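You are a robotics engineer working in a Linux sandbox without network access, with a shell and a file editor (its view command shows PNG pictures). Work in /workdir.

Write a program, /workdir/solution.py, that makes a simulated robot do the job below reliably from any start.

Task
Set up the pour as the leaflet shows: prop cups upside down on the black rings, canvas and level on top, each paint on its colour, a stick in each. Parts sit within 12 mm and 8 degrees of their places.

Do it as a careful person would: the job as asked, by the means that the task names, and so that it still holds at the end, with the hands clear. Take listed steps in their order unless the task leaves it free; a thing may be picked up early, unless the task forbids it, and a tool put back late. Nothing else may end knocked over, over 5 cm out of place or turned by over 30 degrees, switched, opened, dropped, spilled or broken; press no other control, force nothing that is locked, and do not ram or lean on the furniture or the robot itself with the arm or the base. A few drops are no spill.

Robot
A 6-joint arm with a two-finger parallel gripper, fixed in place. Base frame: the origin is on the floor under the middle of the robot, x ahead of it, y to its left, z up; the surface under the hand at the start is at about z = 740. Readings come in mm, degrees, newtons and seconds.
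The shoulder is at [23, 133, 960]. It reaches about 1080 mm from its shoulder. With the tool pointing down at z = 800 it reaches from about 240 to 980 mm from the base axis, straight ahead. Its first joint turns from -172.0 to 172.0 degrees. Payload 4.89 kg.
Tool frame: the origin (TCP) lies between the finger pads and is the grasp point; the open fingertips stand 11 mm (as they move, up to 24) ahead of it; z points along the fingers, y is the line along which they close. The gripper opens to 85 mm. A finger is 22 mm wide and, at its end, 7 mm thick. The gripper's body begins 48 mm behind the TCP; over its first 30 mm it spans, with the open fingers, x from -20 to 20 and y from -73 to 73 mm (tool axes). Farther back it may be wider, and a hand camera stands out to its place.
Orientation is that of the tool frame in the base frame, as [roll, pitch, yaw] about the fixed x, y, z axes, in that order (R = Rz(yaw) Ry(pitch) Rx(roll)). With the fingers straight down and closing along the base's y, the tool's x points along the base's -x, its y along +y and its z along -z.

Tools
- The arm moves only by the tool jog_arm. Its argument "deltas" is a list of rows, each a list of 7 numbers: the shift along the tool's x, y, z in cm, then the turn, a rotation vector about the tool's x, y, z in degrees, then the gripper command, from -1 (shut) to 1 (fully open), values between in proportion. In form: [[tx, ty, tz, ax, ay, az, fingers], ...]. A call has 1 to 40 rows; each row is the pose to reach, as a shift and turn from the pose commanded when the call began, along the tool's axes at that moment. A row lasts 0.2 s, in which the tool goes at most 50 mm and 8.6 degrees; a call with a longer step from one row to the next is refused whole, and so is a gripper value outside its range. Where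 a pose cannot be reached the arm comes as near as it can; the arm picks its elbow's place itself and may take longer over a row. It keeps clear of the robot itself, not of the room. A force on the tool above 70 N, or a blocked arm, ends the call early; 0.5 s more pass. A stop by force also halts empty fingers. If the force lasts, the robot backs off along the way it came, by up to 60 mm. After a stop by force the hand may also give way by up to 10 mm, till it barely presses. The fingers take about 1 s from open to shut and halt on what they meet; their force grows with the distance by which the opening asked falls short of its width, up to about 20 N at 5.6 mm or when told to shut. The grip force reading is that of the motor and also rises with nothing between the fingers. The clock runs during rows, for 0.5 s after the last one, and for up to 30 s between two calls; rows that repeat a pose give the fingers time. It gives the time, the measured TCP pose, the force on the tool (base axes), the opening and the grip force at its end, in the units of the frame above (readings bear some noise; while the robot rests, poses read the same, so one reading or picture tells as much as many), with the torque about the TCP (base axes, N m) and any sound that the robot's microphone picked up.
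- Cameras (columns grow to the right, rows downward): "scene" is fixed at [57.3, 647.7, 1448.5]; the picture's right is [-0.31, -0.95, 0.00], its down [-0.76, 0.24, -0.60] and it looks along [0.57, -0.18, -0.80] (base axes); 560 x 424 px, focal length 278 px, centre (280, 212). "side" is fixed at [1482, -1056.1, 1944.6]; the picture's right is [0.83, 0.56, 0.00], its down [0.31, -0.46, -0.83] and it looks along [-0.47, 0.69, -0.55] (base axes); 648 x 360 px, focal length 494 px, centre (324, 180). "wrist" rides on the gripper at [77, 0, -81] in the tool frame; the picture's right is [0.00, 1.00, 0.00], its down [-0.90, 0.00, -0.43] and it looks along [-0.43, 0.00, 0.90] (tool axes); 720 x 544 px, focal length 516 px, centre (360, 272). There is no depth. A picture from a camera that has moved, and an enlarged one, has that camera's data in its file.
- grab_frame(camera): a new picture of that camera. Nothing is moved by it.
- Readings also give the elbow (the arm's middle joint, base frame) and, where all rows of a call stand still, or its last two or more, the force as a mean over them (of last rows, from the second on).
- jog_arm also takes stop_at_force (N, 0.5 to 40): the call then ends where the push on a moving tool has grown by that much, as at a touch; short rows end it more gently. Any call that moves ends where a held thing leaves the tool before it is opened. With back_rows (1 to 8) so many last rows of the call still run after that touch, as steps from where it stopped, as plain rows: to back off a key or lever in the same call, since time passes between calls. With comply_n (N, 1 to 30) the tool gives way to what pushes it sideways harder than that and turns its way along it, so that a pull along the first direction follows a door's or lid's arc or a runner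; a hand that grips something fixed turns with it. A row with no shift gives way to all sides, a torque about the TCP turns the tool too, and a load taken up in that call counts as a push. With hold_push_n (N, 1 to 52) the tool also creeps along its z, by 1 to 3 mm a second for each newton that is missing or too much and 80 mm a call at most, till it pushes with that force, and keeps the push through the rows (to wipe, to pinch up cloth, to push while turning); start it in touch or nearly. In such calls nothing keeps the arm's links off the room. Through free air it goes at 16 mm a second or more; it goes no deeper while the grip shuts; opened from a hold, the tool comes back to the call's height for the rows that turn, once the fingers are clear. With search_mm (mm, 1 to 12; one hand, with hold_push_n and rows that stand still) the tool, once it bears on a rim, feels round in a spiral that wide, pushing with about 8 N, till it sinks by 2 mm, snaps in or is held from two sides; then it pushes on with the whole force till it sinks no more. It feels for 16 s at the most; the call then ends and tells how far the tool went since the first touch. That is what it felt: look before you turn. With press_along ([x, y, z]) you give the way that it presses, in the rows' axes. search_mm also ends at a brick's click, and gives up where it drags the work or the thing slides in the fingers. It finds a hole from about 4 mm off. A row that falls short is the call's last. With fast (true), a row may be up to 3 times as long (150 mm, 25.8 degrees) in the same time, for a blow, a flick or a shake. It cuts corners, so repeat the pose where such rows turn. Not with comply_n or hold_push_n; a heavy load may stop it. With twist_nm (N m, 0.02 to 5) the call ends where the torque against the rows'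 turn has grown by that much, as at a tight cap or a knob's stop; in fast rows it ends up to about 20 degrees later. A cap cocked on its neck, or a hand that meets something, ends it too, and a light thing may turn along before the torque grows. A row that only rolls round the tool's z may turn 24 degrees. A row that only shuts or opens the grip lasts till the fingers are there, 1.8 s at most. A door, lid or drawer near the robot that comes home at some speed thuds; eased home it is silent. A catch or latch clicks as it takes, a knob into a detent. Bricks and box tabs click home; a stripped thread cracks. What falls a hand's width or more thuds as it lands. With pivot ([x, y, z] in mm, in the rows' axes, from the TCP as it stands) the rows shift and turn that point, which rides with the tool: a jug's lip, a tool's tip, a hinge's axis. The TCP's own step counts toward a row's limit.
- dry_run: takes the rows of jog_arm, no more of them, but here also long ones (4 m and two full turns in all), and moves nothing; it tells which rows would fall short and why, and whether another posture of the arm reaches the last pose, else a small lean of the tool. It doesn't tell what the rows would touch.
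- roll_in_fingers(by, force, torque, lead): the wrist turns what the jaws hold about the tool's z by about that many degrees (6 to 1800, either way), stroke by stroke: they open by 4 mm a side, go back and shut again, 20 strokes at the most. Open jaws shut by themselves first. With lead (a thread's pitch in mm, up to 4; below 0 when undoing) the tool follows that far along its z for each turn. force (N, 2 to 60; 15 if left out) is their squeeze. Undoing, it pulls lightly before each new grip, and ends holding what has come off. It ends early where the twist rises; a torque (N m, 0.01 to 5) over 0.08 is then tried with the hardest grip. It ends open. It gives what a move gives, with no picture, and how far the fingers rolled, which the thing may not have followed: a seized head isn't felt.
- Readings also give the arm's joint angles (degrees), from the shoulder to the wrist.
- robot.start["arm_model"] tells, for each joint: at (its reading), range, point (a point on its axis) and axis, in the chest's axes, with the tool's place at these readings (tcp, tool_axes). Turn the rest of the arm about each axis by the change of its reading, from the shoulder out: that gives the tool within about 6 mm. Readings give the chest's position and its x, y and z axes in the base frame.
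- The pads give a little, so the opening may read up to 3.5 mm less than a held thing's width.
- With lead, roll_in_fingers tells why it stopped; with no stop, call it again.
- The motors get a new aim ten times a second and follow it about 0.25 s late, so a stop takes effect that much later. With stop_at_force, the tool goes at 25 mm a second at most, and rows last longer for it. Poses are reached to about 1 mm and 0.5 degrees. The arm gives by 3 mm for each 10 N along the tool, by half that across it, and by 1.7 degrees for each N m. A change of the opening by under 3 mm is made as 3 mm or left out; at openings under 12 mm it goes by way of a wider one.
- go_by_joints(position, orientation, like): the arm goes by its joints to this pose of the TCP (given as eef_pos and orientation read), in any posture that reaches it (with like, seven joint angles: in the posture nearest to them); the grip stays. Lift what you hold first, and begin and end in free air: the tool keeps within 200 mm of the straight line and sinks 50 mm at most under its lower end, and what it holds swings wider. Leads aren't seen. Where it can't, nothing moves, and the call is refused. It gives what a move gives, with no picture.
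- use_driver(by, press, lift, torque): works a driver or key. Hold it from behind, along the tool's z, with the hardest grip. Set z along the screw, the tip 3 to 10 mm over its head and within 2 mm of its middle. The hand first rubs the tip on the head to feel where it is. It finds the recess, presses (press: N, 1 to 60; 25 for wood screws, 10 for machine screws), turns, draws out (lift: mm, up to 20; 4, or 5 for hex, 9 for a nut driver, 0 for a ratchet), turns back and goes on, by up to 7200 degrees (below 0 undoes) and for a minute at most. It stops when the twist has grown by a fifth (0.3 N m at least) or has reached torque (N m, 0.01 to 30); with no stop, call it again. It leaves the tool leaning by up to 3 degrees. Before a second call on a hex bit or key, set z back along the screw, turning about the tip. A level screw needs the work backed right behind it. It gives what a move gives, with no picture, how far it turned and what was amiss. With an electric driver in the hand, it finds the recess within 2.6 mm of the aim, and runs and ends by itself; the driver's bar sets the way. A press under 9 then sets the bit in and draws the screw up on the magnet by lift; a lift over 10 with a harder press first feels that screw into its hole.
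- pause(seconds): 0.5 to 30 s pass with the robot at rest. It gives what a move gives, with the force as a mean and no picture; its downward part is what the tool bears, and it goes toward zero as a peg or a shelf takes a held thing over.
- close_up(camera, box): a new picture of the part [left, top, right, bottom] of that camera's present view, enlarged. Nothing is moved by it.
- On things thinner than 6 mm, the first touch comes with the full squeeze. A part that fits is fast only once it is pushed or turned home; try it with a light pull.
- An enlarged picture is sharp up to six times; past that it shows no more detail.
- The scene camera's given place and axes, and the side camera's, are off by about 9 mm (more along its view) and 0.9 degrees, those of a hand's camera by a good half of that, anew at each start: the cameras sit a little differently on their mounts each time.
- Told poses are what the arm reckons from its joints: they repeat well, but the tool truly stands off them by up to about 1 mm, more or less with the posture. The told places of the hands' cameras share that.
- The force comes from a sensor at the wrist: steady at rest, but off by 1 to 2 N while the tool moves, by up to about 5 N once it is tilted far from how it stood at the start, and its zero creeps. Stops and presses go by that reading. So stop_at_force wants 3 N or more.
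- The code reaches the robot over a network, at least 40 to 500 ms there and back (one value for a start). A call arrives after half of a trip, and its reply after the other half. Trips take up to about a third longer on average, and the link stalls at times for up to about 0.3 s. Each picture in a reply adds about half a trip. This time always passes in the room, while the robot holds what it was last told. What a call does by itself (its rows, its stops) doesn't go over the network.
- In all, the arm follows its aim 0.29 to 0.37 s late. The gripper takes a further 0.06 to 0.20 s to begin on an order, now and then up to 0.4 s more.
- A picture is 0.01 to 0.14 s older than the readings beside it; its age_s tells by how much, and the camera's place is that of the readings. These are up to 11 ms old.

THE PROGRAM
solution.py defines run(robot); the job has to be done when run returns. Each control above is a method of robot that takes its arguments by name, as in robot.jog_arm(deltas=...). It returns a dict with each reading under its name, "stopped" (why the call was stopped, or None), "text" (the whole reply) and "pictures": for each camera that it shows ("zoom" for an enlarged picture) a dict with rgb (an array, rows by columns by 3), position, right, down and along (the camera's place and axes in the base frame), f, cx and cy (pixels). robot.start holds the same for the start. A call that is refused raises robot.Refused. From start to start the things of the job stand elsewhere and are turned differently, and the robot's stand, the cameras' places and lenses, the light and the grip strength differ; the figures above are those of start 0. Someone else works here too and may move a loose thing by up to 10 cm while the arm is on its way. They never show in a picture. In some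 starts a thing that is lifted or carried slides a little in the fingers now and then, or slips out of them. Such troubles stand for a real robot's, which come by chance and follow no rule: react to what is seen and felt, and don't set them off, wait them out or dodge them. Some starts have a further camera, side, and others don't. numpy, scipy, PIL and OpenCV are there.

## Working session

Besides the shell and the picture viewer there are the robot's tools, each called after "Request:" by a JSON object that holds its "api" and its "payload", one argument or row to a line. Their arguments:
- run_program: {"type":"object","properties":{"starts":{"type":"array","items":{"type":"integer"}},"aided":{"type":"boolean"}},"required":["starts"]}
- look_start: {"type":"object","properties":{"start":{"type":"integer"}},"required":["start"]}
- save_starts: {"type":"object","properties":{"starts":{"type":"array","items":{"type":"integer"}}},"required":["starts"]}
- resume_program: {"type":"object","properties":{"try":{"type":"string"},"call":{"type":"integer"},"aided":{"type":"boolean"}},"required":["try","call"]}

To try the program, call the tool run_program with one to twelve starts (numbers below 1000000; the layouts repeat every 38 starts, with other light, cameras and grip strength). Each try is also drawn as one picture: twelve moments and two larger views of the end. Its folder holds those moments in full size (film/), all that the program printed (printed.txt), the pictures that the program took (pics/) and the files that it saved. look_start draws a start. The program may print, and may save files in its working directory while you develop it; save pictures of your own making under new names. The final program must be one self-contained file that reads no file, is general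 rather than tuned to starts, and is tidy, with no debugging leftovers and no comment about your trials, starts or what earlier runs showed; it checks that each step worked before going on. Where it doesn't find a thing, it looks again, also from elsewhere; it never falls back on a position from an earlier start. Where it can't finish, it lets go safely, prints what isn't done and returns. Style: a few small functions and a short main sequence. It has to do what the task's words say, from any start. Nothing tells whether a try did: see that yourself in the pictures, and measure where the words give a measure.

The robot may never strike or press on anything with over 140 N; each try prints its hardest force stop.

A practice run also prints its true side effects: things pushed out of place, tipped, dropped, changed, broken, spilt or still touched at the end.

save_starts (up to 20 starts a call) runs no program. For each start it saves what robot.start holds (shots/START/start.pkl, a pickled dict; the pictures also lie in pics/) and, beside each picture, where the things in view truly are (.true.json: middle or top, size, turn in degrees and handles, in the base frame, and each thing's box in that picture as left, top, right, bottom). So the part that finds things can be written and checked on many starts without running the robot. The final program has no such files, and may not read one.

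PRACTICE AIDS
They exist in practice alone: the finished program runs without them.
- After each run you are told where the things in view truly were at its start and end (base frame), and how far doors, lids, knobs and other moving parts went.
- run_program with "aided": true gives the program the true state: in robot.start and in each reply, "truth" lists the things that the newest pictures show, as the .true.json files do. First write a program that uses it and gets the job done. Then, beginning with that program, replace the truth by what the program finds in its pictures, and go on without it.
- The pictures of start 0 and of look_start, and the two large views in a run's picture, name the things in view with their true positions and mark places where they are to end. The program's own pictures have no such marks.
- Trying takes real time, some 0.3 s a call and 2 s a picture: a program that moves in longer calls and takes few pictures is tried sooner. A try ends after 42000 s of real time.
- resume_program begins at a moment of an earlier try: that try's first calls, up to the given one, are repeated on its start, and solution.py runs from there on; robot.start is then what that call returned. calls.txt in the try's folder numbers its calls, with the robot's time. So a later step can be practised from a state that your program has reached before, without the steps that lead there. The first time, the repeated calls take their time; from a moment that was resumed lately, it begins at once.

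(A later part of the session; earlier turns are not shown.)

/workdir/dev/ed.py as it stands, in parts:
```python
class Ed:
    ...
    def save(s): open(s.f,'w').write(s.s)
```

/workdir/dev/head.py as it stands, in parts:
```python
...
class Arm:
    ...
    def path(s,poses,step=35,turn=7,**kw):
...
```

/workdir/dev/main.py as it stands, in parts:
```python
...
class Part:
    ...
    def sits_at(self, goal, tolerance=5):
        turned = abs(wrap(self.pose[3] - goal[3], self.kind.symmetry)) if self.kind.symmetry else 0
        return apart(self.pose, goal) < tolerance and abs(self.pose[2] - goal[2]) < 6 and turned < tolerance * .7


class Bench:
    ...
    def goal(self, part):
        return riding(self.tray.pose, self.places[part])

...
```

```bash
cd /workdir; sed -n 680,1000p dev/main.py; cat dev/build.sh; cat dev/harness.py; cat dev/sum.py
```

```text
def hover(bench, part, goal):
    """Brings the open hand over a part until a last look finds all as planned; returns the plan for the grip."""
    for _ in range(TRIES):
        expected = {other: other.pose.copy() for other in bench.parts}
        first, last, lean = plan_grip(bench, part, goal)
        p = above(grip_point(part, part.pose, down(first, lean)))
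        bench.travel(p, first, lean, max(part.kind.entry_gap, 60))
        bench.arm.move(p)
        seen = bench.look()[1]
        if part not in seen:
            bench.seek(part)
        elif all(other.sits_at(expected[other]) for other in seen):
            return first + (wrap(part.pose[3] - expected[part][3], 180) if part.kind.symmetry else 0), last, lean
    raise Unfinished(f'the {part.name} cannot be approached')


def take(arm, part, R):
    """Grips a part from above; tells whether it is held."""
    p = grip_point(part, part.pose, R)
    arm.move(at(p, arm.p[2]), R, part.kind.entry_gap)
    if not arm.move(p, step=10, stop_at_force=5):
        return False
    arm.grip(part.kind.grip_gap)
    return arm.holds()


def let_go(arm, gap):
    arm.grip(gap)
    arm.move(above(arm.p), step=15)


def put(bench, part, goal):
    """Carries a cup or the level to its goal, as often as it takes for a look to find it there."""
    arm = bench.arm
    for _ in range(TRIES + 1):
        first, last, lean = hover(bench, part, goal)
        if part.sits_at(goal):
            return
        if take(arm, part, down(first, lean)):
            p, part.pose[3] = grip_point(part, goal, down(last, lean)), first
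            bench.travel(p + 14 * UP, last, lean, arm.gap, part)
            if arm.holds():
                arm.move(p + 14 * UP, step=15)
                arm.move(p - UP, step=1.5, stop_at_force=3)
                part.pose = goal.copy()
            else:
                part.pose[:3] = at(arm.p, bench.ground(arm.p))
        let_go(arm, part.kind.entry_gap)
    raise Unfinished(f'the {part.name} does not stay in its place')


def misplaced(bench, parts, tolerance):
    """Looks at the places of these parts from above; returns the parts that are not there."""
    middle = np.mean([bench.goal(part)[:3] for part in parts], 0) + 30 * UP
    view, seen = bench.inspect(middle, 340, bench.away() - bearing(middle))
    for part in parts:
        if part not in seen and not bench.track(part, view):
            bench.seek(part)
    return [part for part in parts if not part.sits_at(bench.goal(part), tolerance)]


def put_all(bench, kind):
    """Puts the parts of a kind in their places, until one look finds them all there."""
    parts = left = [part for part in bench.places if part.kind is kind]
    for _ in range(TRIES):
        for part in left:
            put(bench, part, bench.goal(part))
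        left = misplaced(bench, parts, 7)
        if not left:
            return
    raise Unfinished(f'the {left[0].name} does not stay in its place')


# ---------------------------------------------------------------- canvas

def overhang(bench, canvas):
    """How far the canvas lies to the left of its block's middle."""
    return (canvas.pose - bench.every(BLOCK)[0].pose)[:3] @ unit(bench.away(canvas.pose) + 90)


def slide_canvas(bench):
    """Pushes the canvas along its block, off the tray and far enough for a finger to pass under it."""
    arm, canvas = bench.arm, bench.every(CANVAS)[0]
    for _ in range(TRIES):
        bench.face(canvas)
        if overhang(bench, canvas) > 17:
            return
        heading = bench.away(canvas.pose) + 90
        touch = at(canvas.pose[:3] - unit(heading) * 112.5, BLOCK_TOP + 15)
        bench.travel(at(touch - unit(heading) * 10, HOVER), heading, 0, OPEN)
        if arm.move(touch - unit(heading) * 10, step=10, stop_at_force=5):
            arm.move(touch + unit(heading) * (22 - overhang(bench, canvas)), step=4, stop_at_force=10)
            canvas.pose[:2] += (arm.p - touch)[:2]
            arm.move(arm.p - unit(heading) * 6)
        arm.move(at(arm.p, HOVER))
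    raise Unfinished('the canvas does not slide on its block')


def jaws(bench, pose, offset, skew, tilt, lift, gap, depth=24):
    """The hand on the canvas's near edge, which rests on the lower pad, lifted by so much."""
    heading = bench.away(pose)
    R = down(heading, 90 - tilt) * Rotation.from_euler('ZY', [90, skew], degrees=True)
    rest = pose[:3] - unit(heading) * 76 + unit(heading + 90) * offset + UP * lift
    return rest + R.apply([0, gap / 2, depth - fingertip(gap)]), R, gap


def plan_canvas_grip(bench, canvas, goal):
    """A place on the near edge, beside the block, and the least skew with which the arm gets there."""
    for skew in range(0, 41, 5):
        offset = 54 - overhang(bench, canvas) + skew / 4 if canvas.pose[2] < PROP_TOP else 0
        poses = [jaws(bench, pose, offset, skew, 8, lift, OPEN, depth)
                 for pose in (canvas.pose, goal) for lift, depth in ((90, -30), (-3, -30), (-3, 24), (60, 24))]
        if all(bench.arm.reaches(p, R, HAND_LEVEL) for p, R, _ in poses) and bench.arm.can_follow(poses):
            return offset, skew
    raise Unfinished('the canvas is out of reach')


def take_canvas(bench, pose, grip):
    """Slides the hand over the canvas's near edge and shuts it while rising; tells whether the canvas is held."""
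    arm, (front, R, _) = bench.arm, jaws(bench, pose, *grip, 8, -3, OPEN, -20)
    if not (arm.follow([(at(front, 910), R, OPEN), (front, R, OPEN)], 25)
            and arm.follow([jaws(bench, pose, *grip, 8, -3, OPEN)], 8, stop_at_force=6)):
        return False
    arm.follow([jaws(bench, pose, *grip, 8, min(20, 2.3 * k - 3), OPEN - 5 * k) for k in range(1, 14)])
    arm.move(jaws(bench, pose, *grip, 8, 20, 17)[0], gap=0)
    arm.grip(0)
    return arm.holds(17)


def carry_canvas(bench, canvas, goal):
    """Lays the canvas on the props with a level hand, and backs out."""
    arm, grip = bench.arm, plan_canvas_grip(bench, canvas, goal)
    if take_canvas(bench, canvas.pose, grip):
        over_props, R, _ = jaws(bench, goal, *grip, 5, 45, 17, 22)
        if arm.move(at(arm.p, 850), step=10) and arm.move(over_props, R, step=20, turn=4) and arm.holds():
            arm.move(over_props - 24 * UP, step=10)
            arm.move(over_props - 33 * UP, step=1, stop_at_force=3)
        elif arm.holds():
            raise Unfinished('the way is blocked')
        canvas.pose = min(canvas.pose, goal.copy(), key=lambda pose: apart(pose, arm.p))
    if not arm.gap:
        arm.follow([(arm.p + UP * max(0, k - 8), arm.R, 17 + 4 * k) for k in range(1, 12)])
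    arm.move(arm.p - arm.R.apply(UP) * 45, step=10)
    p, turn = arm.forward(HAND_LEVEL)[:2]
    arm.follow([(at(arm.p, 880), arm.R, arm.gap), (p, Rotation.from_matrix(turn), OPEN)])


def lay_canvas(bench):
    arm, canvas, halfway = bench.arm, bench.every(CANVAS)[0], .6 * HAND_DOWN + .4 * HAND_LEVEL
    for _ in range(TRIES):
        if canvas.pose[2] == BLOCK_TOP:
            slide_canvas(bench)
        for hidden in bench.every(PROP) + [bench.tray]:
            hidden.tracked = False
        bench.travel(at(unit(55) * 520, 1120), 55, 0, OPEN)
        arm.swing(halfway, HAND_LEVEL)
        carry_canvas(bench, canvas, bench.goal(canvas))
        arm.swing(halfway, HAND_DOWN)
        bench.face(canvas)
        if canvas.sits_at(bench.goal(canvas), 7):
            canvas.tracked = False
            return
    raise Unfinished('the canvas does not lie square on the props')


# ---------------------------------------------------------------- sticks

def draw_stick(bench, cup):
    """Draws the next stick out of the holder; returns it and the hand's lean against it, if it is held."""
    arm, holder = bench.arm, bench.every(HOLDER)[0]
    bench.full_slots.sort(key=lambda slot: apart(riding(holder.pose, slot), bench.tray.pose))
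    stick, heading = bench.sticks()[0], bench.away(holder.pose)
    lean = next((lean for lean in range(8, 41, 4) if arm.reaches(at(stick.pose, 925), down(heading, lean))
                 and arm.reaches(at(cup.pose[:3] + 30 * unit(bench.away()), 900), down(bench.away(), lean - 20))), 40)
    p = above(grip_point(stick, stick.pose, down(heading, lean)))
    bench.travel(p, heading, lean, 50)
    arm.move(p)
    stick.pose, score = STICK.search([bench.look()[0]], stick.pose, 9, 1)[0]
    if score > SURE and take(arm, stick, arm.R) and arm.holds(10) and arm.move(arm.p + UP * 45, step=10):
        stick.pose[2] += 45
        del bench.full_slots[0]
        return stick, lean


def count_sticks(bench):
    holder = bench.every(HOLDER)[0]
    view = bench.face(holder)
    bench.full_slots = [slot for slot in SLOTS if STICK.search([view], riding(holder.pose, slot), 6, 1)[0][1] > SURE]


def find_fallen_stick(bench, places):
    """The two ends of a stick near one of these places that is neither in the holder nor set in a cup."""
    tops = ([stick.pose[:3] + 114 * UP for stick in bench.sticks()]
            + [placed(stick_ends(54), stick.pose)[1] for stick in bench.every(STIRRER)])
    for place in places:
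        views = [bench.inspect(at(place, TABLE), 380, turn)[0] for turn in (70, 0, -70)]
        found = [(score, placed(stick_ends(pitch), pose)) for pitch, kind in FALLEN.items()
                 for pose, score in kind.search(views, at(place, TABLE + 2), 140, 4)]
        for score, ends in sorted(found, key=lambda pair: -pair[0]):
            if score > .48 and all(np.linalg.norm(ends[1] - top) > 22 for top in tops):
                return ends
    raise Unfinished('a stick that fell cannot be found')


def pinches(bench, ends):
    """Each way to pinch a fallen stick near an end, so that a hand leaning by at most 52 degrees holds it upright."""
    for length, (foot, top) in product((104, 84), (ends[::1], ends[::-1])):
        axis = (top - foot) / 114
        spot, slant = foot + axis * length, np.degrees(np.arccos(axis[2]))
        leans = [lean for lean in range(-48, 41, 8) if 0 <= lean + slant <= 52]
        grip = Part('stick', STICK, np.r_[at(spot, max(spot[2], 763)) - 102 * UP, 0])
        for heading, lean in islice(bench.stances(grip, grip.pose, [bearing(axis)], leans), 1):
            yield foot, at(spot, max(spot[2], 754)) - 10 * down(heading, lean).apply(UP), heading, lean, slant


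def pick_up_stick(bench, ends, choice):
    """Pinches a fallen stick; returns it and the hand's lean against it, if it is held."""
    arm, ways = bench.arm, list(pinches(bench, ends))
    if not ways:
        raise Unfinished('a stick that fell is out of reach')
    foot, p, heading, lean, slant = ways[choice % len(ways)]
    bench.travel(above(p), heading, lean, STICK.entry_gap)
    arm.move(above(p))
    if arm.move(p + 16 * UP, step=10, stop_at_force=5):
        for gap in (15, 7, 0):
            arm.move(p, step=1.5, stop_at_force=4)
            arm.grip(gap)
        if arm.holds():
            return Part('stick', STICK, np.r_[foot, 0]), lean + slant


def stand_stick(bench, stick, lean, cup):
    """Lowers the held stick into a cup and leans it on the rim; tells whether it is seen there."""
    arm, heading, across = bench.arm, bench.away(), unit(bench.tray.pose[3] + 90)
    foot, sense = arm.R.inv().apply(stick.pose[:3] - arm.p), np.sign(across @ unit(heading))

    def holding(rise, tilt):
        R = down(heading, min(lean - sense * tilt, 56))
        return cup.pose[:3] + UP * (3 + rise) - 11 * across - R.apply(foot), R, 0

    if not bench.travel(holding(68, 0)[0], heading, lean, 0, stick):
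        return False
    arm.follow([holding(68, 0), holding(14, 0)], 15)
    arm.follow([holding(14 - 2 * k, 5 * k) for k in range(1, 5)])
    arm.follow([holding(0, 20)], 1, stop_at_force=3)
    arm.grip(30)
    arm.move(arm.p + UP * 40, gap=60, step=15)
    expected = riding(np.r_[cup.pose[:3], bench.tray.pose[3]], 22 * Y)
    for look in (bench.look, partial(bench.inspect, cup.pose, 330)):
        pose, score = STIRRER.search([look()[0]], expected, 12)[0]
        if score > SURE:
            bench.parts.append(Part('stick', STIRRER, pose, False))
            return True
    return False


def add_stick(bench, cup):
    """Gets a stick into the cup: a fallen one if there is any, else the next from the holder."""
    places = [cup.pose, bench.every(HOLDER)[0].pose]
    for attempt in range(TRIES + 2):
        if len(bench.full_slots) + len(bench.every(STIRRER)) < len(SLOTS):
            held = pick_up_stick(bench, find_fallen_stick(bench, places), attempt - 1)
        else:
            held = draw_stick(bench, cup)
        if held and stand_stick(bench, *held, cup):
            return
        places.insert(0, bench.arm.p)
        let_go(bench.arm, STICK.entry_gap)
        count_sticks(bench)
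    raise Unfinished('a stick does not stay in its cup')


def add_sticks(bench):
    for cup in [part for part in bench.places if part.kind is PAINT]:
        add_stick(bench, cup)


# ---------------------------------------------------------------- the job

def look_over(bench):
    """A last look at the canvas and the level, and at the paints with their sticks."""
    wrong = misplaced(bench, bench.every(CANVAS) + bench.every(LEVEL), 11) + misplaced(bench, bench.every(PAINT), 11)
    view = bench.photo()
    wrong += [stick for stick in bench.every(STIRRER) if STIRRER.search([view], stick.pose, 6, 1)[0][1] < SURE]
    if wrong:
        raise Unfinished(f"these are out of place: {', '.join(part.name for part in wrong)}")


def withdraw(arm):
    """Sets down whatever is still held and takes the hand clear."""
    if arm.gap < 55 and arm.holds():
        arm.move(at(arm.p, TABLE + 25), step=5, stop_at_force=3)
        arm.grip(arm.reply['finger_gap'] + 20)
    arm.move(arm.p - arm.R.apply(UP) * 50, step=15)
    arm.move(at(arm.p * .9, max(arm.p[2], 1000)))


STEPS = {'finding the parts': survey,
         'making room at the rings': slide_canvas,
         'props on the rings': partial(put_all, kind=PROP),
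         'canvas on the props': lay_canvas,
         'level on the canvas': partial(put_all, kind=LEVEL),
         'paints on their colours': partial(put_all, kind=PAINT),
         'a stick in each paint': add_sticks,
         'last look': look_over}


def run(robot):
    bench, to_do = Bench(robot), list(STEPS)
    try:
        for name, step in STEPS.items():
            step(bench)
            to_do.remove(name)
        print('The pour is set up.')
    except (Unfinished, robot.Refused) as trouble:
        print(f"Stopped because {trouble}. Not done: {'; '.join(to_do)}.")
    withdraw(bench.arm)
cd /workdir; cat dev/main.py dev/harness.py > solution.py; python -c "import solution" && rm -f log.txt


# ================= dev harness
import traceback as _tb, time as _time
_L = open('log.txt', 'w', buffering=1)
def _f(v, n=0): return '[' + ' '.join('%.*f' % (n, x) for x in v) + ']'
class _Logged:
    def __init__(s, r): s.r, s.start, s.Refused, s.n = r, r.start, r.Refused, 0
    def __getattr__(s, name):
        def call(**kw):
            s.n += 1
            who = '/'.join(f.name for f in _tb.extract_stack()[:-1] if f.name not in ('run', '<module>', 'call', '<listcomp>', 'follow', 'photo', '_look2', 'put_all', 'set_props', 'lay_canvas', 'add_sticks', 'survey') and 'solution' in f.filename)
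            try: o = getattr(s.r, name)(**kw)
            except s.Refused as e:
                print(s.n, name, who, 'REFUSED', e, file=_L); raise
            if name == 'grab_frame':
                s.last = o
                print(s.n, 'PIC', who, file=_L)
                for t in o.get('truth') or []: print('      truth', t['name'], _f(t['centre'], 1), t.get('yaw'), t.get('size'), file=_L)
            elif name == 'dry_run': print(s.n, 'DRY', who, o['text'][:150], file=_L)
            else:
                print(s.n, 't%.0f' % o['t'], name[:3] + str(len(kw.get('deltas', ''))), who, _f(o['eef_pos']), _f(o['orientation']), 'F', _f(o['contact_force'], 1), 'g%.1f/%.1f' % (o['finger_gap'], o['grasp_force']),
                      ('STOP:' + o['stopped'][:70] + (" row's line" if "row's line" in o['stopped'] else '')) if o['stopped'] else '', ('HEARD:' + str(o['heard'])) if o.get('heard') else '', file=_L)
            return o
        return call
_look = Bench.look
def _look2(b):
    before = {p: p.pose.copy() for p in b.parts}
    v, seen = _look(b)
    for p in seen:
        d = apart(before[p], p.pose)
        print('    saw', p.name, _f(p.pose, 1), 'd%.1f' % d, 's%.2f' % match(p.kind.outline, [v], p.pose, 2), 'JUMP' if d > 8 else '', file=_L)
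    return v, seen
Bench.look = _look2
_survey = survey
def survey(b):
    t = _time.time(); o = _survey(b)
    print('  mount', _f(b.mount, 1), 'cpu %.0f' % (_time.time() - t), file=_L)
    for p in b.parts: print('  part', p.name, _f(p.pose, 1), file=_L)
    return o
STEPS['finding the parts'] = survey
_lo = look_over
def look_over(b):
    try: _lo(b)
    finally:
        v = View(b.arm.robot.last['pictures']['wrist'], 85, b.mount)
        print('  FINAL stirrers', _f([STIRRER.search([v], s.pose, 6, 1)[0][1] for s in b.every(STIRRER)], 2), 'off', _f([apart(p.pose, b.goal(p)) for p in b.places], 1), file=_L)
STEPS['last look'] = look_over
_run = run
def run(robot):
    try: _run(_Logged(robot))
    except Exception:
        print(_tb.format_exc()[-600:])
import sys,re,glob
for d in sorted(glob.glob('/workdir/runs/%s*'%sys.argv[1]),key=lambda d:int(d.split('start')[1])):
    L=open(d+'/log.txt').read().split('\n'); out=[]; n=0
    pr=open(d+'/printed.txt').read().strip()
    takes=sum('take/grip' in l and 'jog' in l for l in L)
    low=[]
    for l in L:
        m=re.match(r'(\d+) ',l)
        if m: n=int(m.group(1))
        if 'HEARD' in l: out.append('%d %s %s'%(n,l.split()[3],l.split('HEARD:')[1]))
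        elif 'JUMP' in l: out.append('%d'%n+' '.join(re.sub(r'\[.*\]','',l).split()[1:-1]).join((' ','')))
        elif 'REFUSED' in l: out.append(l[:150])
        elif 'PIC' in l and 'seek' in l: out.append('%d seek'%n)
        elif 'STOP' in l and not (re.search(r' (put/move|stand_stick|carry_canvas/move|put/set_down\S*) ',l) and "row's line" in l) and 'grip' not in l.split()[3]: out.append('%d STOP %s %s'%(n,l.split()[3],re.search(r'g[\d.]+/[\d.]+',l).group(0)))
        m=re.search(r'saw (\w+).* s([\d.]+)',l)
        if m and float(m.group(2))<.38: low.append('%d:%s%s'%(n,m.group(1)[:3],m.group(2)[1:]))
    print(d.split('/')[-1],'n',n,'takes',takes,'' if pr=='The pour is set up.' else pr[-200:],'|','; '.join(out[:14]),('| low '+' '.join(low[:6])) if low else '')
```

```bash
cd /workdir; cp dev/main.py dev/main_v032.py; cat dev/ed.py; python - <<'E'
import sys; sys.path.insert(0,'dev')
from ed import Ed
rep=Ed()
rep("if canvas.sits_at(bench.goal(canvas), 7):","if canvas.sits_at(bench.goal(canvas), 6):")
rep("[(5, 1, 0, 114)]","[(5, 1, 3, 114)]")
rep("[(5, 36, 0, 96)]","[(5, 36, 3, 96)]")
rep.save()
E
diff dev/main.py dev/main_v032.py; cat dev/fakeall.sh; time bash dev/fakeall.sh 0 37 2>&1 | tail -45
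```

```text
class Ed:
    def __init__(s,f='/workdir/dev/main.py'): s.f=f; s.s=open(f).read()
    def __call__(s,a,b):
        assert s.s.count(a)==1,(s.s.count(a),a); s.s=s.s.replace(a,b)
    def between(s,a,z,b):
        assert s.s.count(a)==1,(s.s.count(a),a); i=s.s.index(a); j=s.s.index(z,i+1); s.s=s.s[:i]+b+s.s[j:]
    def save(s): open(s.f,'w').write(s.s)
273,274c273,274
< STICK = Kind(stick_outline(0 * UP, UP, 55), [(5, 1, 3, 114)], grid=3, grip_height=112, entry_gap=24)
< STIRRER = Kind(stick_outline(2 * UP - 33 * Y, np.array([0, .59, .81]), 74), [(5, 36, 3, 96)], 360, 3)
---
> STICK = Kind(stick_outline(0 * UP, UP, 55), [(5, 1, 0, 114)], grid=3, grip_height=112, entry_gap=24)
> STIRRER = Kind(stick_outline(2 * UP - 33 * Y, np.array([0, .59, .81]), 74), [(5, 36, 0, 96)], 360, 3)
839c839
<         if canvas.sits_at(bench.goal(canvas), 6):
---
>         if canvas.sits_at(bench.goal(canvas), 7):
cd /workdir; export OMP_NUM_THREADS=1 OPENBLAS_NUM_THREADS=1 MALLOC_TRIM_THRESHOLD_=1000000000 MALLOC_MMAP_THRESHOLD_=1000000000
(python dev/fake.py $(seq $1 2 $2) > /tmp/a.txt 2>&1 &  python dev/fake.py $(seq $(($1+1)) 2 $2) > /tmp/b.txt 2>&1; wait); cat /tmp/a.txt /tmp/b.txt | sort -n > /tmp/fake_$1.txt; wc -l < /tmp/fake_$1.txt; grep -E "FAIL|short|Error" /tmp/fake_$1.txt | cut -c1-220
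38
real	4m50.600s
user	9m12.827s
sys	0m0.823s
```

```bash
cd /workdir; cut -c1-160 /tmp/fake_0.txt | head -8; bash dev/build.sh
```

```text
0 ok 15s skew [0]  
1 ok 16s skew [0]  
2 ok 15s skew [0]  
3 ok 14s skew [0]  
4 ok 16s skew [0] lev:115>87/-40 
5 ok 15s skew [0]  
6 ok 14s skew [0]  
7 ok 17s skew [0] pai:-53>22/40 
```

Request:
{"api": "run_program", "payload": {
  "starts": [143,144,145,146,147,148,149,150,151,152,153,154]
}}

```text
start 143: the program ran to its end; ended at 523 s after 222 calls; force stops 0; side effects: none; picture: runs/033_start143/film.png
truly, at the start (base frame, mm): marked pouring tray middle [438.0, 445.0, 746.0], turned -36.0 degrees; empty prop cup middle [311.0, 704.0, 768.0], turned -49.0 degrees; empty prop cup middle [221.0, 789.0, 768.0], turned -37.0 degrees; empty prop cup middle [378.0, 770.0, 768.0], turned -51.0 degrees; empty prop cup middle [265.0, 858.0, 768.0], turned -62.0 degrees; oblong blank canvas middle [187.0, 612.0, 788.0], turned -33.0 degrees; pocket level middle [870.0, 359.0, 754.0], turned 4.0 degrees; pink banded cup middle [681.0, 39.0, 768.0], turned 134.0 degrees; short stir stick middle [670.0, 277.0, 803.0], turned -50.0 degrees; blue banded cup middle [642.0, 123.0, 768.0], turned -96.0 degrees; short stir stick middle [695.0, 247.0, 803.0], turned -50.0 degrees; purple banded cup middle [772.0, 293.0, 768.0], turned 63.0 degrees; teal banded cup middle [790.0, 35.0, 768.0], turned -35.0 degrees
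truly, at the end (base frame, mm): marked pouring tray middle [438.0, 445.0, 746.0], turned -36.0 degrees; empty prop cup middle [268.0, 497.0, 772.0], turned 4.0 degrees; empty prop cup middle [336.0, 590.0, 772.0], turned -8.0 degrees; empty prop cup middle [404.0, 400.0, 772.0], turned -74.0 degrees; empty prop cup middle [471.0, 494.0, 772.0], turned -83.0 degrees; oblong blank canvas middle [373.0, 495.0, 809.0], turned -36.0 degrees; pocket level middle [370.0, 493.0, 831.0], turned -36.0 degrees; pink banded cup middle [681.0, 39.0, 768.0], turned 134.0 degrees; short stir stick middle [670.0, 277.0, 803.0], turned -50.0 degrees; blue banded cup middle [642.0, 123.0, 768.0], turned -96.0 degrees; short stir stick middle [695.0, 247.0, 803.0], turned -50.0 degrees; purple banded cup middle [477.0, 353.0, 772.0], turned 65.0 degrees; teal banded cup middle [813.0, 283.0, 763.0], turned 5.0 degrees; stick holder middle [707.0, 233.0, 758.0], turned -50.0 degrees
Stopped because the paint cup cannot be approached. Not done: paints on their colours; a stick in each paint; last look.

start 144: the program ran to its end; ended at 707 s after 338 calls; force stops 0; side effects: none; picture: runs/033_start144/film.png
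truly, at the start (base frame, mm): marked pouring tray middle [494.0, 327.0, 746.0], turned -46.0 degrees; empty prop cup middle [514.0, 594.0, 768.0], turned -41.0 degrees; empty prop cup middle [303.0, 635.0, 768.0], turned -55.0 degrees; empty prop cup middle [485.0, 682.0, 768.0], turned -68.0 degrees; empty prop cup middle [229.0, 705.0, 768.0], turned -32.0 degrees; oblong blank canvas middle [181.0, 565.0, 788.0], turned -48.0 degrees; pocket level middle [656.0, 444.0, 754.0], turned 116.0 degrees; pink banded cup middle [904.0, 66.0, 768.0], turned 0.0 degrees; short stir stick middle [680.0, 112.0, 803.0], turned -6.0 degrees; blue banded cup middle [611.0, 38.0, 768.0], turned 112.0 degrees; short stir stick middle [719.0, 108.0, 803.0], turned -6.0 degrees; purple banded cup middle [832.0, -72.0, 768.0], turned -156.0 degrees; short stir stick middle [756.0, 104.0, 803.0], turned 174.0 degrees; teal banded cup middle [787.0, 339.0, 768.0], turned -38.0 degrees; short stir stick middle [796.0, 99.0, 803.0], turned 174.0 degrees; canvas rest block middle [181.0, 565.0, 760.0], turned -48.0 degrees
truly, at the end (base frame, mm): marked pouring tray middle [494.0, 326.0, 746.0], turned -46.0 degrees; empty prop cup middle [453.0, 288.0, 772.0], turned -49.0 degrees; empty prop cup middle [338.0, 408.0, 772.0], turned -70.0 degrees; empty prop cup middle [534.0, 367.0, 772.0], turned -83.0 degrees; empty prop cup middle [419.0, 487.0, 772.0], turned -47.0 degrees; oblong blank canvas middle [434.0, 385.0, 809.0], turned -46.0 degrees; pocket level middle [435.0, 388.0, 831.0], turned 134.0 degrees; pink banded cup middle [591.0, 301.0, 772.0], turned 21.0 degrees; short stir stick middle [530.0, 241.0, 794.0], turned 41.0 degrees; blue banded cup middle [647.0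, 243.0, 772.0], turned 104.0 degrees; short stir stick middle [586.0, 183.0, 795.0], turned 42.0 degrees; purple banded cup middle [516.0, 229.0, 772.0], turned -126.0 degrees; short stir stick middle [604.0, 313.0, 795.0], turned 44.0 degrees; teal banded cup middle [572.0, 171.0, 772.0], turned -68.0 degrees; short stir stick middle [660.0, 255.0, 795.0], turned 43.0 degrees; stick holder middle [743.0, 105.0, 758.0], turned -6.0 degrees
The pour is set up.

start 145: the program ran to its end; ended at 697 s after 309 calls; force stops 0; side effects: none; picture: runs/033_start145/film.png
truly, at the start (base frame, mm): marked pouring tray middle [483.0, 556.0, 746.0], turned -55.0 degrees; empty prop cup middle [290.0, 765.0, 768.0], turned -47.0 degrees; empty prop cup middle [203.0, 851.0, 768.0], turned -43.0 degrees; empty prop cup middle [337.0, 822.0, 768.0], turned -47.0 degrees; empty prop cup middle [282.0, 921.0, 768.0], turned -23.0 degrees; oblong blank canvas middle [181.0, 678.0, 788.0], turned -40.0 degrees; pocket level middle [815.0, 540.0, 754.0], turned 113.0 degrees; pink banded cup middle [678.0, 286.0, 768.0], turned -58.0 degrees; short stir stick middle [717.0, 395.0, 803.0], turned -50.0 degrees; blue banded cup middle [592.0, 220.0, 768.0], turned 51.0 degrees; short stir stick middle [742.0, 364.0, 803.0], turned -50.0 degrees; purple banded cup middle [709.0, 141.0, 768.0], turned -85.0 degrees; short stir stick middle [766.0, 336.0, 803.0], turned 130.0 degrees; teal banded cup middle [915.0, 447.0, 768.0], turned -123.0 degrees; short stir stick middle [792.0, 305.0, 803.0], turned 130.0 degrees; canvas rest block middle [181.0, 678.0, 760.0], turned -40.0 degrees
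truly, at the end (base frame, mm): marked pouring tray middle [483.0, 556.0, 746.0], turned -55.0 degrees; empty prop cup middle [339.0, 660.0, 772.0], turned -77.0 degrees; empty prop cup middle [432.0, 726.0, 772.0], turned -58.0 degrees; empty prop cup middle [434.0, 524.0, 772.0], turned -62.0 degrees; empty prop cup middle [527.0, 589.0, 772.0], turned -46.0 degrees; oblong blank canvas middle [437.0, 628.0, 809.0], turned -53.0 degrees; pocket level middle [435.0, 626.0, 831.0], turned 125.0 degrees; pink banded cup middle [573.0, 517.0, 772.0], turned -35.0 degrees; short stir stick middle [503.0, 469.0, 795.0], turned 36.0 degrees; blue banded cup middle [620.0, 451.0, 772.0], turned 106.0 degrees; short stir stick middle [548.0, 401.0, 795.0], turned 36.0 degrees; purple banded cup middle [489.0, 457.0, 772.0], turned -55.0 degrees; short stir stick middle [589.0, 527.0, 795.0], turned 34.0 degrees; teal banded cup middle [534.0, 389.0, 772.0], turned -72.0 degrees; short stir stick middle [634.0, 462.0, 795.0], turned 36.0 degrees; stick holder middle [752.0, 353.0, 758.0], turned -50.0 degrees
The pour is set up.

start 146: the program ran to its end; ended at 656 s after 312 calls; force stops 0; side effects: none; picture: runs/033_start146/film.png
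truly, at the start (base frame, mm): marked pouring tray middle [399.0, 459.0, 746.0], turned -45.0 degrees; empty prop cup middle [263.0, 755.0, 768.0], turned -51.0 degrees; empty prop cup middle [158.0, 808.0, 768.0], turned -44.0 degrees; empty prop cup middle [399.0, 744.0, 768.0], turned -22.0 degrees; empty prop cup middle [348.0, 846.0, 768.0], turned -55.0 degrees; oblong blank canvas middle [119.0, 658.0, 788.0], turned -52.0 degrees; pocket level middle [538.0, 627.0, 754.0], turned -165.0 degrees; pink banded cup middle [835.0, 272.0, 768.0], turned 170.0 degrees; short stir stick middle [665.0, 234.0, 803.0], turned -48.0 degrees; blue banded cup middle [606.0, 294.0, 768.0], turned -124.0 degrees; short stir stick middle [692.0, 205.0, 803.0], turned -48.0 degrees; purple banded cup middle [667.0, 517.0, 768.0], turned -76.0 degrees; short stir stick middle [716.0, 177.0, 803.0], turned 132.0 degrees; teal banded cup middle [787.0, 393.0, 768.0], turned -93.0 degrees; short stir stick middle [743.0, 148.0, 803.0], turned 132.0 degrees; stick holder middle [704.0, 191.0, 758.0], turned -48.0 degrees
truly, at the end (base frame, mm): marked pouring tray middle [399.0, 459.0, 746.0], turned -45.0 degrees; empty prop cup middle [239.0, 539.0, 772.0], turned -60.0 degrees; empty prop cup middle [320.0, 620.0, 772.0], turned -38.0 degrees; empty prop cup middle [356.0, 420.0, 772.0], turned -28.0 degrees; empty prop cup middle [437.0, 501.0, 772.0], turned -71.0 degrees; oblong blank canvas middle [342.0, 519.0, 809.0], turned -44.0 degrees; pocket level middle [339.0, 519.0, 831.0], turned 135.0 degrees; pink banded cup middle [494.0, 435.0, 772.0], turned -169.0 degrees; short stir stick middle [433.0, 376.0, 794.0], turned 47.0 degrees; blue banded cup middle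 [552.0, 378.0, 772.0], turned -139.0 degrees; short stir stick middle [490.0, 319.0, 795.0], turned 45.0 degrees; purple banded cup middle [422.0, 362.0, 772.0], turned -64.0 degrees; short stir stick middle [506.0, 449.0, 794.0], turned 45.0 degrees; teal banded cup middle [478.0, 306.0, 772.0], turned -124.0 degrees; short stir stick middle [565.0, 391.0, 795.0], turned 43.0 degrees; stick holder middle [702.0, 194.0, 758.0], turned -48.0 degrees
The pour is set up.

start 147: the program ran to its end; ended at 386 s after 138 calls; force stops 0; side effects: none; picture: runs/033_start147/film.png
truly, at the start (base frame, mm): marked pouring tray middle [565.0, 571.0, 746.0], turned -44.0 degrees; empty prop cup middle [373.0, 759.0, 768.0], turned -42.0 degrees; empty prop cup middle [318.0, 818.0, 768.0], turned -75.0 degrees; empty prop cup middle [466.0, 865.0, 768.0], turned -56.0 degrees; empty prop cup middle [416.0, 953.0, 768.0], turned -62.0 degrees; oblong blank canvas middle [234.0, 701.0, 788.0], turned -45.0 degrees; pocket level middle [857.0, 455.0, 754.0], turned -44.0 degrees; pink banded cup middle [791.0, 94.0, 768.0], turned 131.0 degrees; short stir stick middle [829.0, 386.0, 803.0], turned -59.0 degrees; blue banded cup middle [692.0, 123.0, 768.0], turned -164.0 degrees; short stir stick middle [850.0, 351.0, 803.0], turned -59.0 degrees; purple banded cup middle [721.0, 318.0, 768.0], turned 33.0 degrees; short stir stick middle [869.0, 320.0, 803.0], turned 121.0 degrees; teal banded cup middle [618.0, 256.0, 768.0], turned 111.0 degrees; short stir stick middle [890.0, 286.0, 803.0], turned 121.0 degrees; canvas rest block middle [234.0, 701.0, 760.0], turned -45.0 degrees
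truly, at the end (base frame, mm): marked pouring tray middle [565.0, 571.0, 746.0], turned -44.0 degrees; empty prop cup middle [404.0, 645.0, 772.0], turned -78.0 degrees; empty prop cup middle [483.0, 727.0, 772.0], turned -90.0 degrees; empty prop cup middle [524.0, 530.0, 772.0], turned -72.0 degrees; empty prop cup middle [602.0, 613.0, 772.0], turned -78.0 degrees; oblong blank canvas middle [506.0, 631.0, 809.0], turned -43.0 degrees; pocket level middle [857.0, 455.0, 754.0], turned -44.0 degrees; pink banded cup middle [791.0, 94.0, 768.0], turned 131.0 degrees; short stir stick middle [829.0, 386.0, 803.0], turned -59.0 degrees; blue banded cup middle [692.0, 123.0, 768.0], turned -164.0 degrees; short stir stick middle [850.0, 351.0, 803.0], turned -59.0 degrees; purple banded cup middle [721.0, 318.0, 768.0], turned 33.0 degrees; short stir stick middle [869.0, 320.0, 803.0], turned 121.0 degrees; teal banded cup middle [618.0, 256.0, 768.0], turned 111.0 degrees; short stir stick middle [890.0, 286.0, 803.0], turned 121.0 degrees; canvas rest block middle [234.0, 701.0, 760.0], turned -45.0 degrees
Stopped because the canvas is out of reach. Not done: canvas on the props; level on the canvas; paints on their colours; a stick in each paint; last look.

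start 148: the program ran to its end; ended at 710 s after 310 calls; force stops 0; side effects: none; picture: runs/033_start148/film.png
truly, at the start (base frame, mm): marked pouring tray middle [485.0, 518.0, 746.0], turned -46.0 degrees; empty prop cup middle [512.0, 791.0, 768.0], turned -46.0 degrees; empty prop cup middle [281.0, 870.0, 768.0], turned -52.0 degrees; empty prop cup middle [588.0, 820.0, 768.0], turned -44.0 degrees; empty prop cup middle [413.0, 826.0, 768.0], turned -44.0 degrees; oblong blank canvas middle [235.0, 681.0, 788.0], turned -67.0 degrees; pocket level middle [643.0, 629.0, 754.0], turned -149.0 degrees; pink banded cup middle [645.0, 248.0, 768.0], turned -67.0 degrees; blue banded cup middle [874.0, 463.0, 768.0], turned 140.0 degrees; purple banded cup middle [881.0, 345.0, 768.0], turned -63.0 degrees; teal banded cup middle [747.0, 116.0, 768.0], turned -167.0 degrees; short stir stick middle [773.0, 263.0, 803.0], turned 133.0 degrees; canvas rest block middle [235.0, 681.0, 760.0], turned -67.0 degrees
truly, at the end (base frame, mm): marked pouring tray middle [485.0, 518.0, 746.0], turned -46.0 degrees; empty prop cup middle [442.0, 479.0, 772.0], turned -52.0 degrees; empty prop cup middle [327.0, 599.0, 772.0], turned -8.0 degrees; empty prop cup middle [525.0, 558.0, 772.0], turned -46.0 degrees; empty prop cup middle [409.0, 678.0, 772.0], turned -52.0 degrees; oblong blank canvas middle [428.0, 578.0, 809.0], turned -46.0 degrees; pocket level middle [426.0, 580.0, 831.0], turned -46.0 degrees; pink banded cup middle [581.0, 492.0, 772.0], turned -60.0 degrees; short stir stick middle [518.0, 433.0, 795.0], turned 42.0 degrees; blue banded cup middle [637.0, 435.0, 772.0], turned 110.0 degrees; short stir stick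 middle [575.0, 375.0, 795.0], turned 45.0 degrees; purple banded cup middle [505.0, 420.0, 772.0], turned -39.0 degrees; short stir stick middle [595.0, 504.0, 795.0], turned 41.0 degrees; teal banded cup middle [562.0, 362.0, 772.0], turned 179.0 degrees; short stir stick middle [650.0, 447.0, 795.0], turned 43.0 degrees; stick holder middle [736.0, 303.0, 758.0], turned -47.0 degrees
The pour is set up.

start 149: the program ran to its end; ended at 727 s after 307 calls; force stops 0; side effects: none; picture: runs/033_start149/film.png
truly, at the start (base frame, mm): marked pouring tray middle [558.0, 368.0, 746.0], turned -44.0 degrees; empty prop cup middle [577.0, 631.0, 768.0], turned -32.0 degrees; empty prop cup middle [397.0, 657.0, 768.0], turned -28.0 degrees; empty prop cup middle [520.0, 723.0, 768.0], turned -49.0 degrees; empty prop cup middle [537.0, 818.0, 768.0], turned -24.0 degrees; oblong blank canvas middle [282.0, 581.0, 788.0], turned -49.0 degrees; pocket level middle [806.0, 374.0, 754.0], turned -69.0 degrees; pink banded cup middle [1008.0, 45.0, 768.0], turned 40.0 degrees; blue banded cup middle [926.0, -20.0, 768.0], turned 139.0 degrees; purple banded cup middle [1067.0, 214.0, 768.0], turned -174.0 degrees; teal banded cup middle [783.0, 107.0, 768.0], turned 98.0 degrees; canvas rest block middle [282.0, 581.0, 760.0], turned -49.0 degrees
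truly, at the end (base frame, mm): marked pouring tray middle [558.0, 368.0, 746.0], turned -44.0 degrees; empty prop cup middle [477.0, 525.0, 772.0], turned -31.0 degrees; empty prop cup middle [399.0, 443.0, 772.0], turned -35.0 degrees; empty prop cup middle [518.0, 328.0, 772.0], turned -64.0 degrees; empty prop cup middle [598.0, 410.0, 772.0], turned -39.0 degrees; oblong blank canvas middle [499.0, 426.0, 809.0], turned -44.0 degrees; pocket level middle [498.0, 425.0, 831.0], turned 136.0 degrees; pink banded cup middle [658.0, 345.0, 772.0], turned 25.0 degrees; short stir stick middle [598.0, 285.0, 795.0], turned 45.0 degrees; blue banded cup middle [713.0, 289.0, 772.0], turned 139.0 degrees; short stir stick middle [654.0, 228.0, 795.0], turned 47.0 degrees; purple banded cup middle [585.0, 272.0, 772.0], turned -120.0 degrees; short stir stick middle [672.0, 356.0, 795.0], turned 42.0 degrees; teal banded cup middle [641.0, 215.0, 772.0], turned 91.0 degrees; short stir stick middle [725.0, 303.0, 795.0], turned 50.0 degrees
The pour is set up.

start 150: the program ran to its end; ended at 752 s after 307 calls; force stops 0; side effects: none; picture: runs/033_start150/film.png
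truly, at the start (base frame, mm): marked pouring tray middle [475.0, 484.0, 746.0], turned -40.0 degrees; empty prop cup middle [340.0, 747.0, 768.0], turned -40.0 degrees; empty prop cup middle [236.0, 821.0, 768.0], turned -35.0 degrees; empty prop cup middle [480.0, 856.0, 768.0], turned -56.0 degrees; empty prop cup middle [433.0, 933.0, 768.0], turned -40.0 degrees; oblong blank canvas middle [168.0, 687.0, 788.0], turned -33.0 degrees; pocket level middle [486.0, 730.0, 754.0], turned 150.0 degrees; pink banded cup middle [764.0, 130.0, 768.0], turned 105.0 degrees; short stir stick middle [745.0, 341.0, 803.0], turned -41.0 degrees; blue banded cup middle [693.0, 280.0, 768.0], turned -88.0 degrees; short stir stick middle [775.0, 315.0, 803.0], turned -41.0 degrees; purple banded cup middle [933.0, 204.0, 768.0], turned -17.0 degrees; teal banded cup middle [919.0, 380.0, 768.0], turned -167.0 degrees; stick holder middle [789.0, 303.0, 758.0], turned -41.0 degrees
truly, at the end (base frame, mm): marked pouring tray middle [475.0, 484.0, 746.0], turned -40.0 degrees; empty prop cup middle [310.0, 547.0, 772.0], turned -45.0 degrees; empty prop cup middle [383.0, 635.0, 772.0], turned -49.0 degrees; empty prop cup middle [437.0, 442.0, 772.0], turned -62.0 degrees; empty prop cup middle [510.0, 528.0, 772.0], turned -55.0 degrees; oblong blank canvas middle [412.0, 539.0, 809.0], turned -39.0 degrees; pocket level middle [409.0, 539.0, 831.0], turned -40.0 degrees; pink banded cup middle [574.0, 469.0, 772.0], turned 129.0 degrees; short stir stick middle [518.0, 404.0, 794.0], turned 51.0 degrees; blue banded cup middle [635.0, 418.0, 772.0], turned -111.0 degrees; short stir stick middle [581.0, 353.0, 795.0], turned 52.0 degrees; purple banded cup middle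 [507.0, 390.0, 772.0], turned 14.0 degrees; short stir stick middle [586.0, 482.0, 795.0], turned 50.0 degrees; teal banded cup middle [569.0, 339.0, 772.0], turned 170.0 degrees; short stir stick middle [647.0, 431.0, 795.0], turned 49.0 degrees; stick holder middle [792.0, 300.0, 758.0], turned -42.0 degrees
The pour is set up.

start 151: the program ran to its end; ended at 725 s after 308 calls; force stops 0; side effects: none; picture: runs/033_start151/film.png
truly, at the start (base frame, mm): marked pouring tray middle [491.0, 447.0, 746.0], turned -44.0 degrees; empty prop cup middle [308.0, 662.0, 768.0], turned -53.0 degrees; empty prop cup middle [254.0, 740.0, 768.0], turned -26.0 degrees; empty prop cup middle [384.0, 740.0, 768.0], turned -51.0 degrees; empty prop cup middle [350.0, 839.0, 768.0], turned -35.0 degrees; oblong blank canvas middle [185.0, 587.0, 788.0], turned -39.0 degrees; pocket level middle [728.0, 239.0, 754.0], turned -51.0 degrees; pink banded cup middle [518.0, 164.0, 768.0], turned 134.0 degrees; short stir stick middle [777.0, 292.0, 803.0], turned -49.0 degrees; blue banded cup middle [849.0, 438.0, 768.0], turned -48.0 degrees; short stir stick middle [803.0, 262.0, 803.0], turned -49.0 degrees; purple banded cup middle [942.0, 119.0, 768.0], turned -76.0 degrees; short stir stick middle [827.0, 234.0, 803.0], turned 131.0 degrees; teal banded cup middle [784.0, 28.0, 768.0], turned -66.0 degrees; short stir stick middle [854.0, 204.0, 803.0], turned 131.0 degrees; canvas rest block middle [185.0, 587.0, 760.0], turned -39.0 degrees
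truly, at the end (base frame, mm): marked pouring tray middle [491.0, 447.0, 746.0], turned -44.0 degrees; empty prop cup middle [331.0, 522.0, 772.0], turned -61.0 degrees; empty prop cup middle [409.0, 604.0, 772.0], turned -42.0 degrees; empty prop cup middle [450.0, 407.0, 772.0], turned -67.0 degrees; empty prop cup middle [529.0, 489.0, 772.0], turned -53.0 degrees; oblong blank canvas middle [432.0, 506.0, 809.0], turned -44.0 degrees; pocket level middle [428.0, 505.0, 831.0], turned 136.0 degrees; pink banded cup middle [588.0, 425.0, 772.0], turned 142.0 degrees; short stir stick middle [529.0, 363.0, 794.0], turned 46.0 degrees; blue banded cup middle [647.0, 369.0, 772.0], turned -70.0 degrees; short stir stick middle [587.0, 307.0, 795.0], turned 46.0 degrees; purple banded cup middle [516.0, 350.0, 772.0], turned -46.0 degrees; short stir stick middle [600.0, 439.0, 794.0], turned 48.0 degrees; teal banded cup middle [575.0, 294.0, 772.0], turned -75.0 degrees; short stir stick middle [660.0, 382.0, 794.0], turned 45.0 degrees; stick holder middle [814.0, 249.0, 758.0], turned -49.0 degrees
The pour is set up.

start 152: the program ran to its end; ended at 864 s after 360 calls; force stops 0; side effects: none; picture: runs/033_start152/film.png
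truly, at the start (base frame, mm): marked pouring tray middle [480.0, 392.0, 746.0], turned -53.0 degrees; empty prop cup middle [352.0, 653.0, 768.0], turned -44.0 degrees; empty prop cup middle [269.0, 738.0, 768.0], turned -51.0 degrees; empty prop cup middle [441.0, 739.0, 768.0], turned -45.0 degrees; empty prop cup middle [407.0, 865.0, 768.0], turned -79.0 degrees; oblong blank canvas middle [248.0, 564.0, 788.0], turned -44.0 degrees; pocket level middle [652.0, 511.0, 754.0], turned 111.0 degrees; pink banded cup middle [930.0, 258.0, 768.0], turned -115.0 degrees; short stir stick middle [765.0, 282.0, 803.0], turned -45.0 degrees; blue banded cup middle [770.0, -38.0, 768.0], turned 178.0 degrees; short stir stick middle [793.0, 253.0, 803.0], turned -45.0 degrees; purple banded cup middle [849.0, 317.0, 768.0], turned -25.0 degrees; short stir stick middle [819.0, 227.0, 803.0], turned 135.0 degrees; teal banded cup middle [797.0, 124.0, 768.0], turned 148.0 degrees; short stir stick middle [847.0, 199.0, 803.0], turned 135.0 degrees; stick holder middle [806.0, 240.0, 758.0], turned -45.0 degrees
truly, at the end (base frame, mm): marked pouring tray middle [480.0, 392.0, 746.0], turned -53.0 degrees; empty prop cup middle [335.0, 492.0, 772.0], turned 6.0 degrees; empty prop cup middle [426.0, 559.0, 772.0], turned -19.0 degrees; empty prop cup middle [434.0, 359.0, 772.0], turned -59.0 degrees; empty prop cup middle [525.0, 427.0, 772.0], turned -93.0 degrees; oblong blank canvas middle [431.0, 459.0, 809.0], turned -53.0 degrees; pocket level middle [431.0, 459.0, 831.0], turned 127.0 degrees; pink banded cup middle [574.0, 355.0, 772.0], turned -100.0 degrees; short stir stick middle [506.0, 301.0, 795.0], turned 33.0 degrees; blue banded cup middle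 [622.0, 291.0, 772.0], turned 172.0 degrees; short stir stick middle [553.0, 240.0, 795.0], turned 40.0 degrees; purple banded cup middle [490.0, 292.0, 772.0], turned -12.0 degrees; short stir stick middle [589.0, 364.0, 795.0], turned 34.0 degrees; teal banded cup middle [539.0, 228.0, 772.0], turned 126.0 degrees; short stir stick middle [637.0, 301.0, 794.0], turned 36.0 degrees
The pour is set up.

start 153: the program ran to its end; ended at 718 s after 306 calls; force stops 0; side effects: none; picture: runs/033_start153/film.png
truly, at the start (base frame, mm): marked pouring tray middle [470.0, 551.0, 746.0], turned -51.0 degrees; empty prop cup middle [509.0, 799.0, 768.0], turned -35.0 degrees; empty prop cup middle [252.0, 894.0, 768.0], turned -35.0 degrees; empty prop cup middle [335.0, 822.0, 768.0], turned -37.0 degrees; empty prop cup middle [330.0, 961.0, 768.0], turned -19.0 degrees; oblong blank canvas middle [227.0, 727.0, 788.0], turned -53.0 degrees; pocket level middle [630.0, 315.0, 754.0], turned -164.0 degrees; pink banded cup middle [764.0, 280.0, 768.0], turned -15.0 degrees; short stir stick middle [781.0, 397.0, 803.0], turned -49.0 degrees; blue banded cup middle [766.0, 547.0, 768.0], turned 171.0 degrees; short stir stick middle [807.0, 367.0, 803.0], turned -49.0 degrees; purple banded cup middle [963.0, 447.0, 768.0], turned 27.0 degrees; short stir stick middle [831.0, 339.0, 803.0], turned 131.0 degrees; teal banded cup middle [776.0, 171.0, 768.0], turned -45.0 degrees; short stir stick middle [857.0, 309.0, 803.0], turned 131.0 degrees; canvas rest block middle [227.0, 727.0, 760.0], turned -53.0 degrees
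truly, at the end (base frame, mm): marked pouring tray middle [470.0, 551.0, 746.0], turned -51.0 degrees; empty prop cup middle [424.0, 516.0, 772.0], turned -43.0 degrees; empty prop cup middle [410.0, 717.0, 772.0], turned -49.0 degrees; empty prop cup middle [321.0, 646.0, 772.0], turned 14.0 degrees; empty prop cup middle [514.0, 587.0, 772.0], turned -33.0 degrees; oblong blank canvas middle [419.0, 617.0, 809.0], turned -51.0 degrees; pocket level middle [418.0, 616.0, 831.0], turned -52.0 degrees; pink banded cup middle [564.0, 515.0, 772.0], turned 22.0 degrees; short stir stick middle [498.0, 463.0, 795.0], turned 38.0 degrees; blue banded cup middle [613.0, 453.0, 772.0], turned -145.0 degrees; short stir stick middle [547.0, 399.0, 794.0], turned 37.0 degrees; purple banded cup middle [483.0, 452.0, 772.0], turned 52.0 degrees; short stir stick middle [579.0, 526.0, 794.0], turned 39.0 degrees; teal banded cup middle [532.0, 388.0, 772.0], turned 24.0 degrees; short stir stick middle [627.0, 464.0, 795.0], turned 40.0 degrees
The pour is set up.

start 154: the program ran to its end; ended at 768 s after 308 calls; force stops 0; side effects: none; picture: runs/033_start154/film.png
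truly, at the start (base frame, mm): marked pouring tray middle [464.0, 410.0, 746.0], turned -45.0 degrees; empty prop cup middle [476.0, 652.0, 768.0], turned -39.0 degrees; empty prop cup middle [268.0, 715.0, 768.0], turned -43.0 degrees; empty prop cup middle [432.0, 753.0, 768.0], turned -33.0 degrees; empty prop cup middle [338.0, 660.0, 768.0], turned -61.0 degrees; oblong blank canvas middle [209.0, 566.0, 788.0], turned -62.0 degrees; pocket level middle [627.0, 519.0, 754.0], turned -79.0 degrees; pink banded cup middle [714.0, 155.0, 768.0], turned 111.0 degrees; short stir stick middle [799.0, 284.0, 803.0], turned -46.0 degrees; blue banded cup middle [579.0, 114.0, 768.0], turned -109.0 degrees; short stir stick middle [827.0, 255.0, 803.0], turned -46.0 degrees; purple banded cup middle [764.0, 391.0, 768.0], turned -52.0 degrees; short stir stick middle [853.0, 229.0, 803.0], turned 134.0 degrees; teal banded cup middle [926.0, 358.0, 768.0], turned 16.0 degrees; short stir stick middle [880.0, 200.0, 803.0], turned 134.0 degrees; stick holder middle [840.0, 242.0, 758.0], turned -46.0 degrees
truly, at the end (base frame, mm): marked pouring tray middle [464.0, 410.0, 746.0], turned -45.0 degrees; empty prop cup middle [422.0, 373.0, 772.0], turned -55.0 degrees; empty prop cup middle [385.0, 570.0, 772.0], turned -36.0 degrees; empty prop cup middle [502.0, 453.0, 772.0], turned -49.0 degrees; empty prop cup middle [304.0, 489.0, 772.0], turned -16.0 degrees; oblong blank canvas middle [407.0, 469.0, 809.0], turned -44.0 degrees; pocket level middle [403.0, 471.0, 831.0], turned -45.0 degrees; pink banded cup middle [560.0, 388.0, 772.0], turned 133.0 degrees; short stir stick middle [500.0, 328.0, 794.0], turned 47.0 degrees; blue banded cup middle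 [618.0, 332.0, 772.0], turned -125.0 degrees; short stir stick middle [555.0, 271.0, 795.0], turned 46.0 degrees; purple banded cup middle [488.0, 314.0, 772.0], turned -44.0 degrees; short stir stick middle [574.0, 400.0, 794.0], turned 45.0 degrees; teal banded cup middle [543.0, 257.0, 772.0], turned -36.0 degrees; short stir stick middle [631.0, 345.0, 795.0], turned 45.0 degrees
The pour is set up.
```

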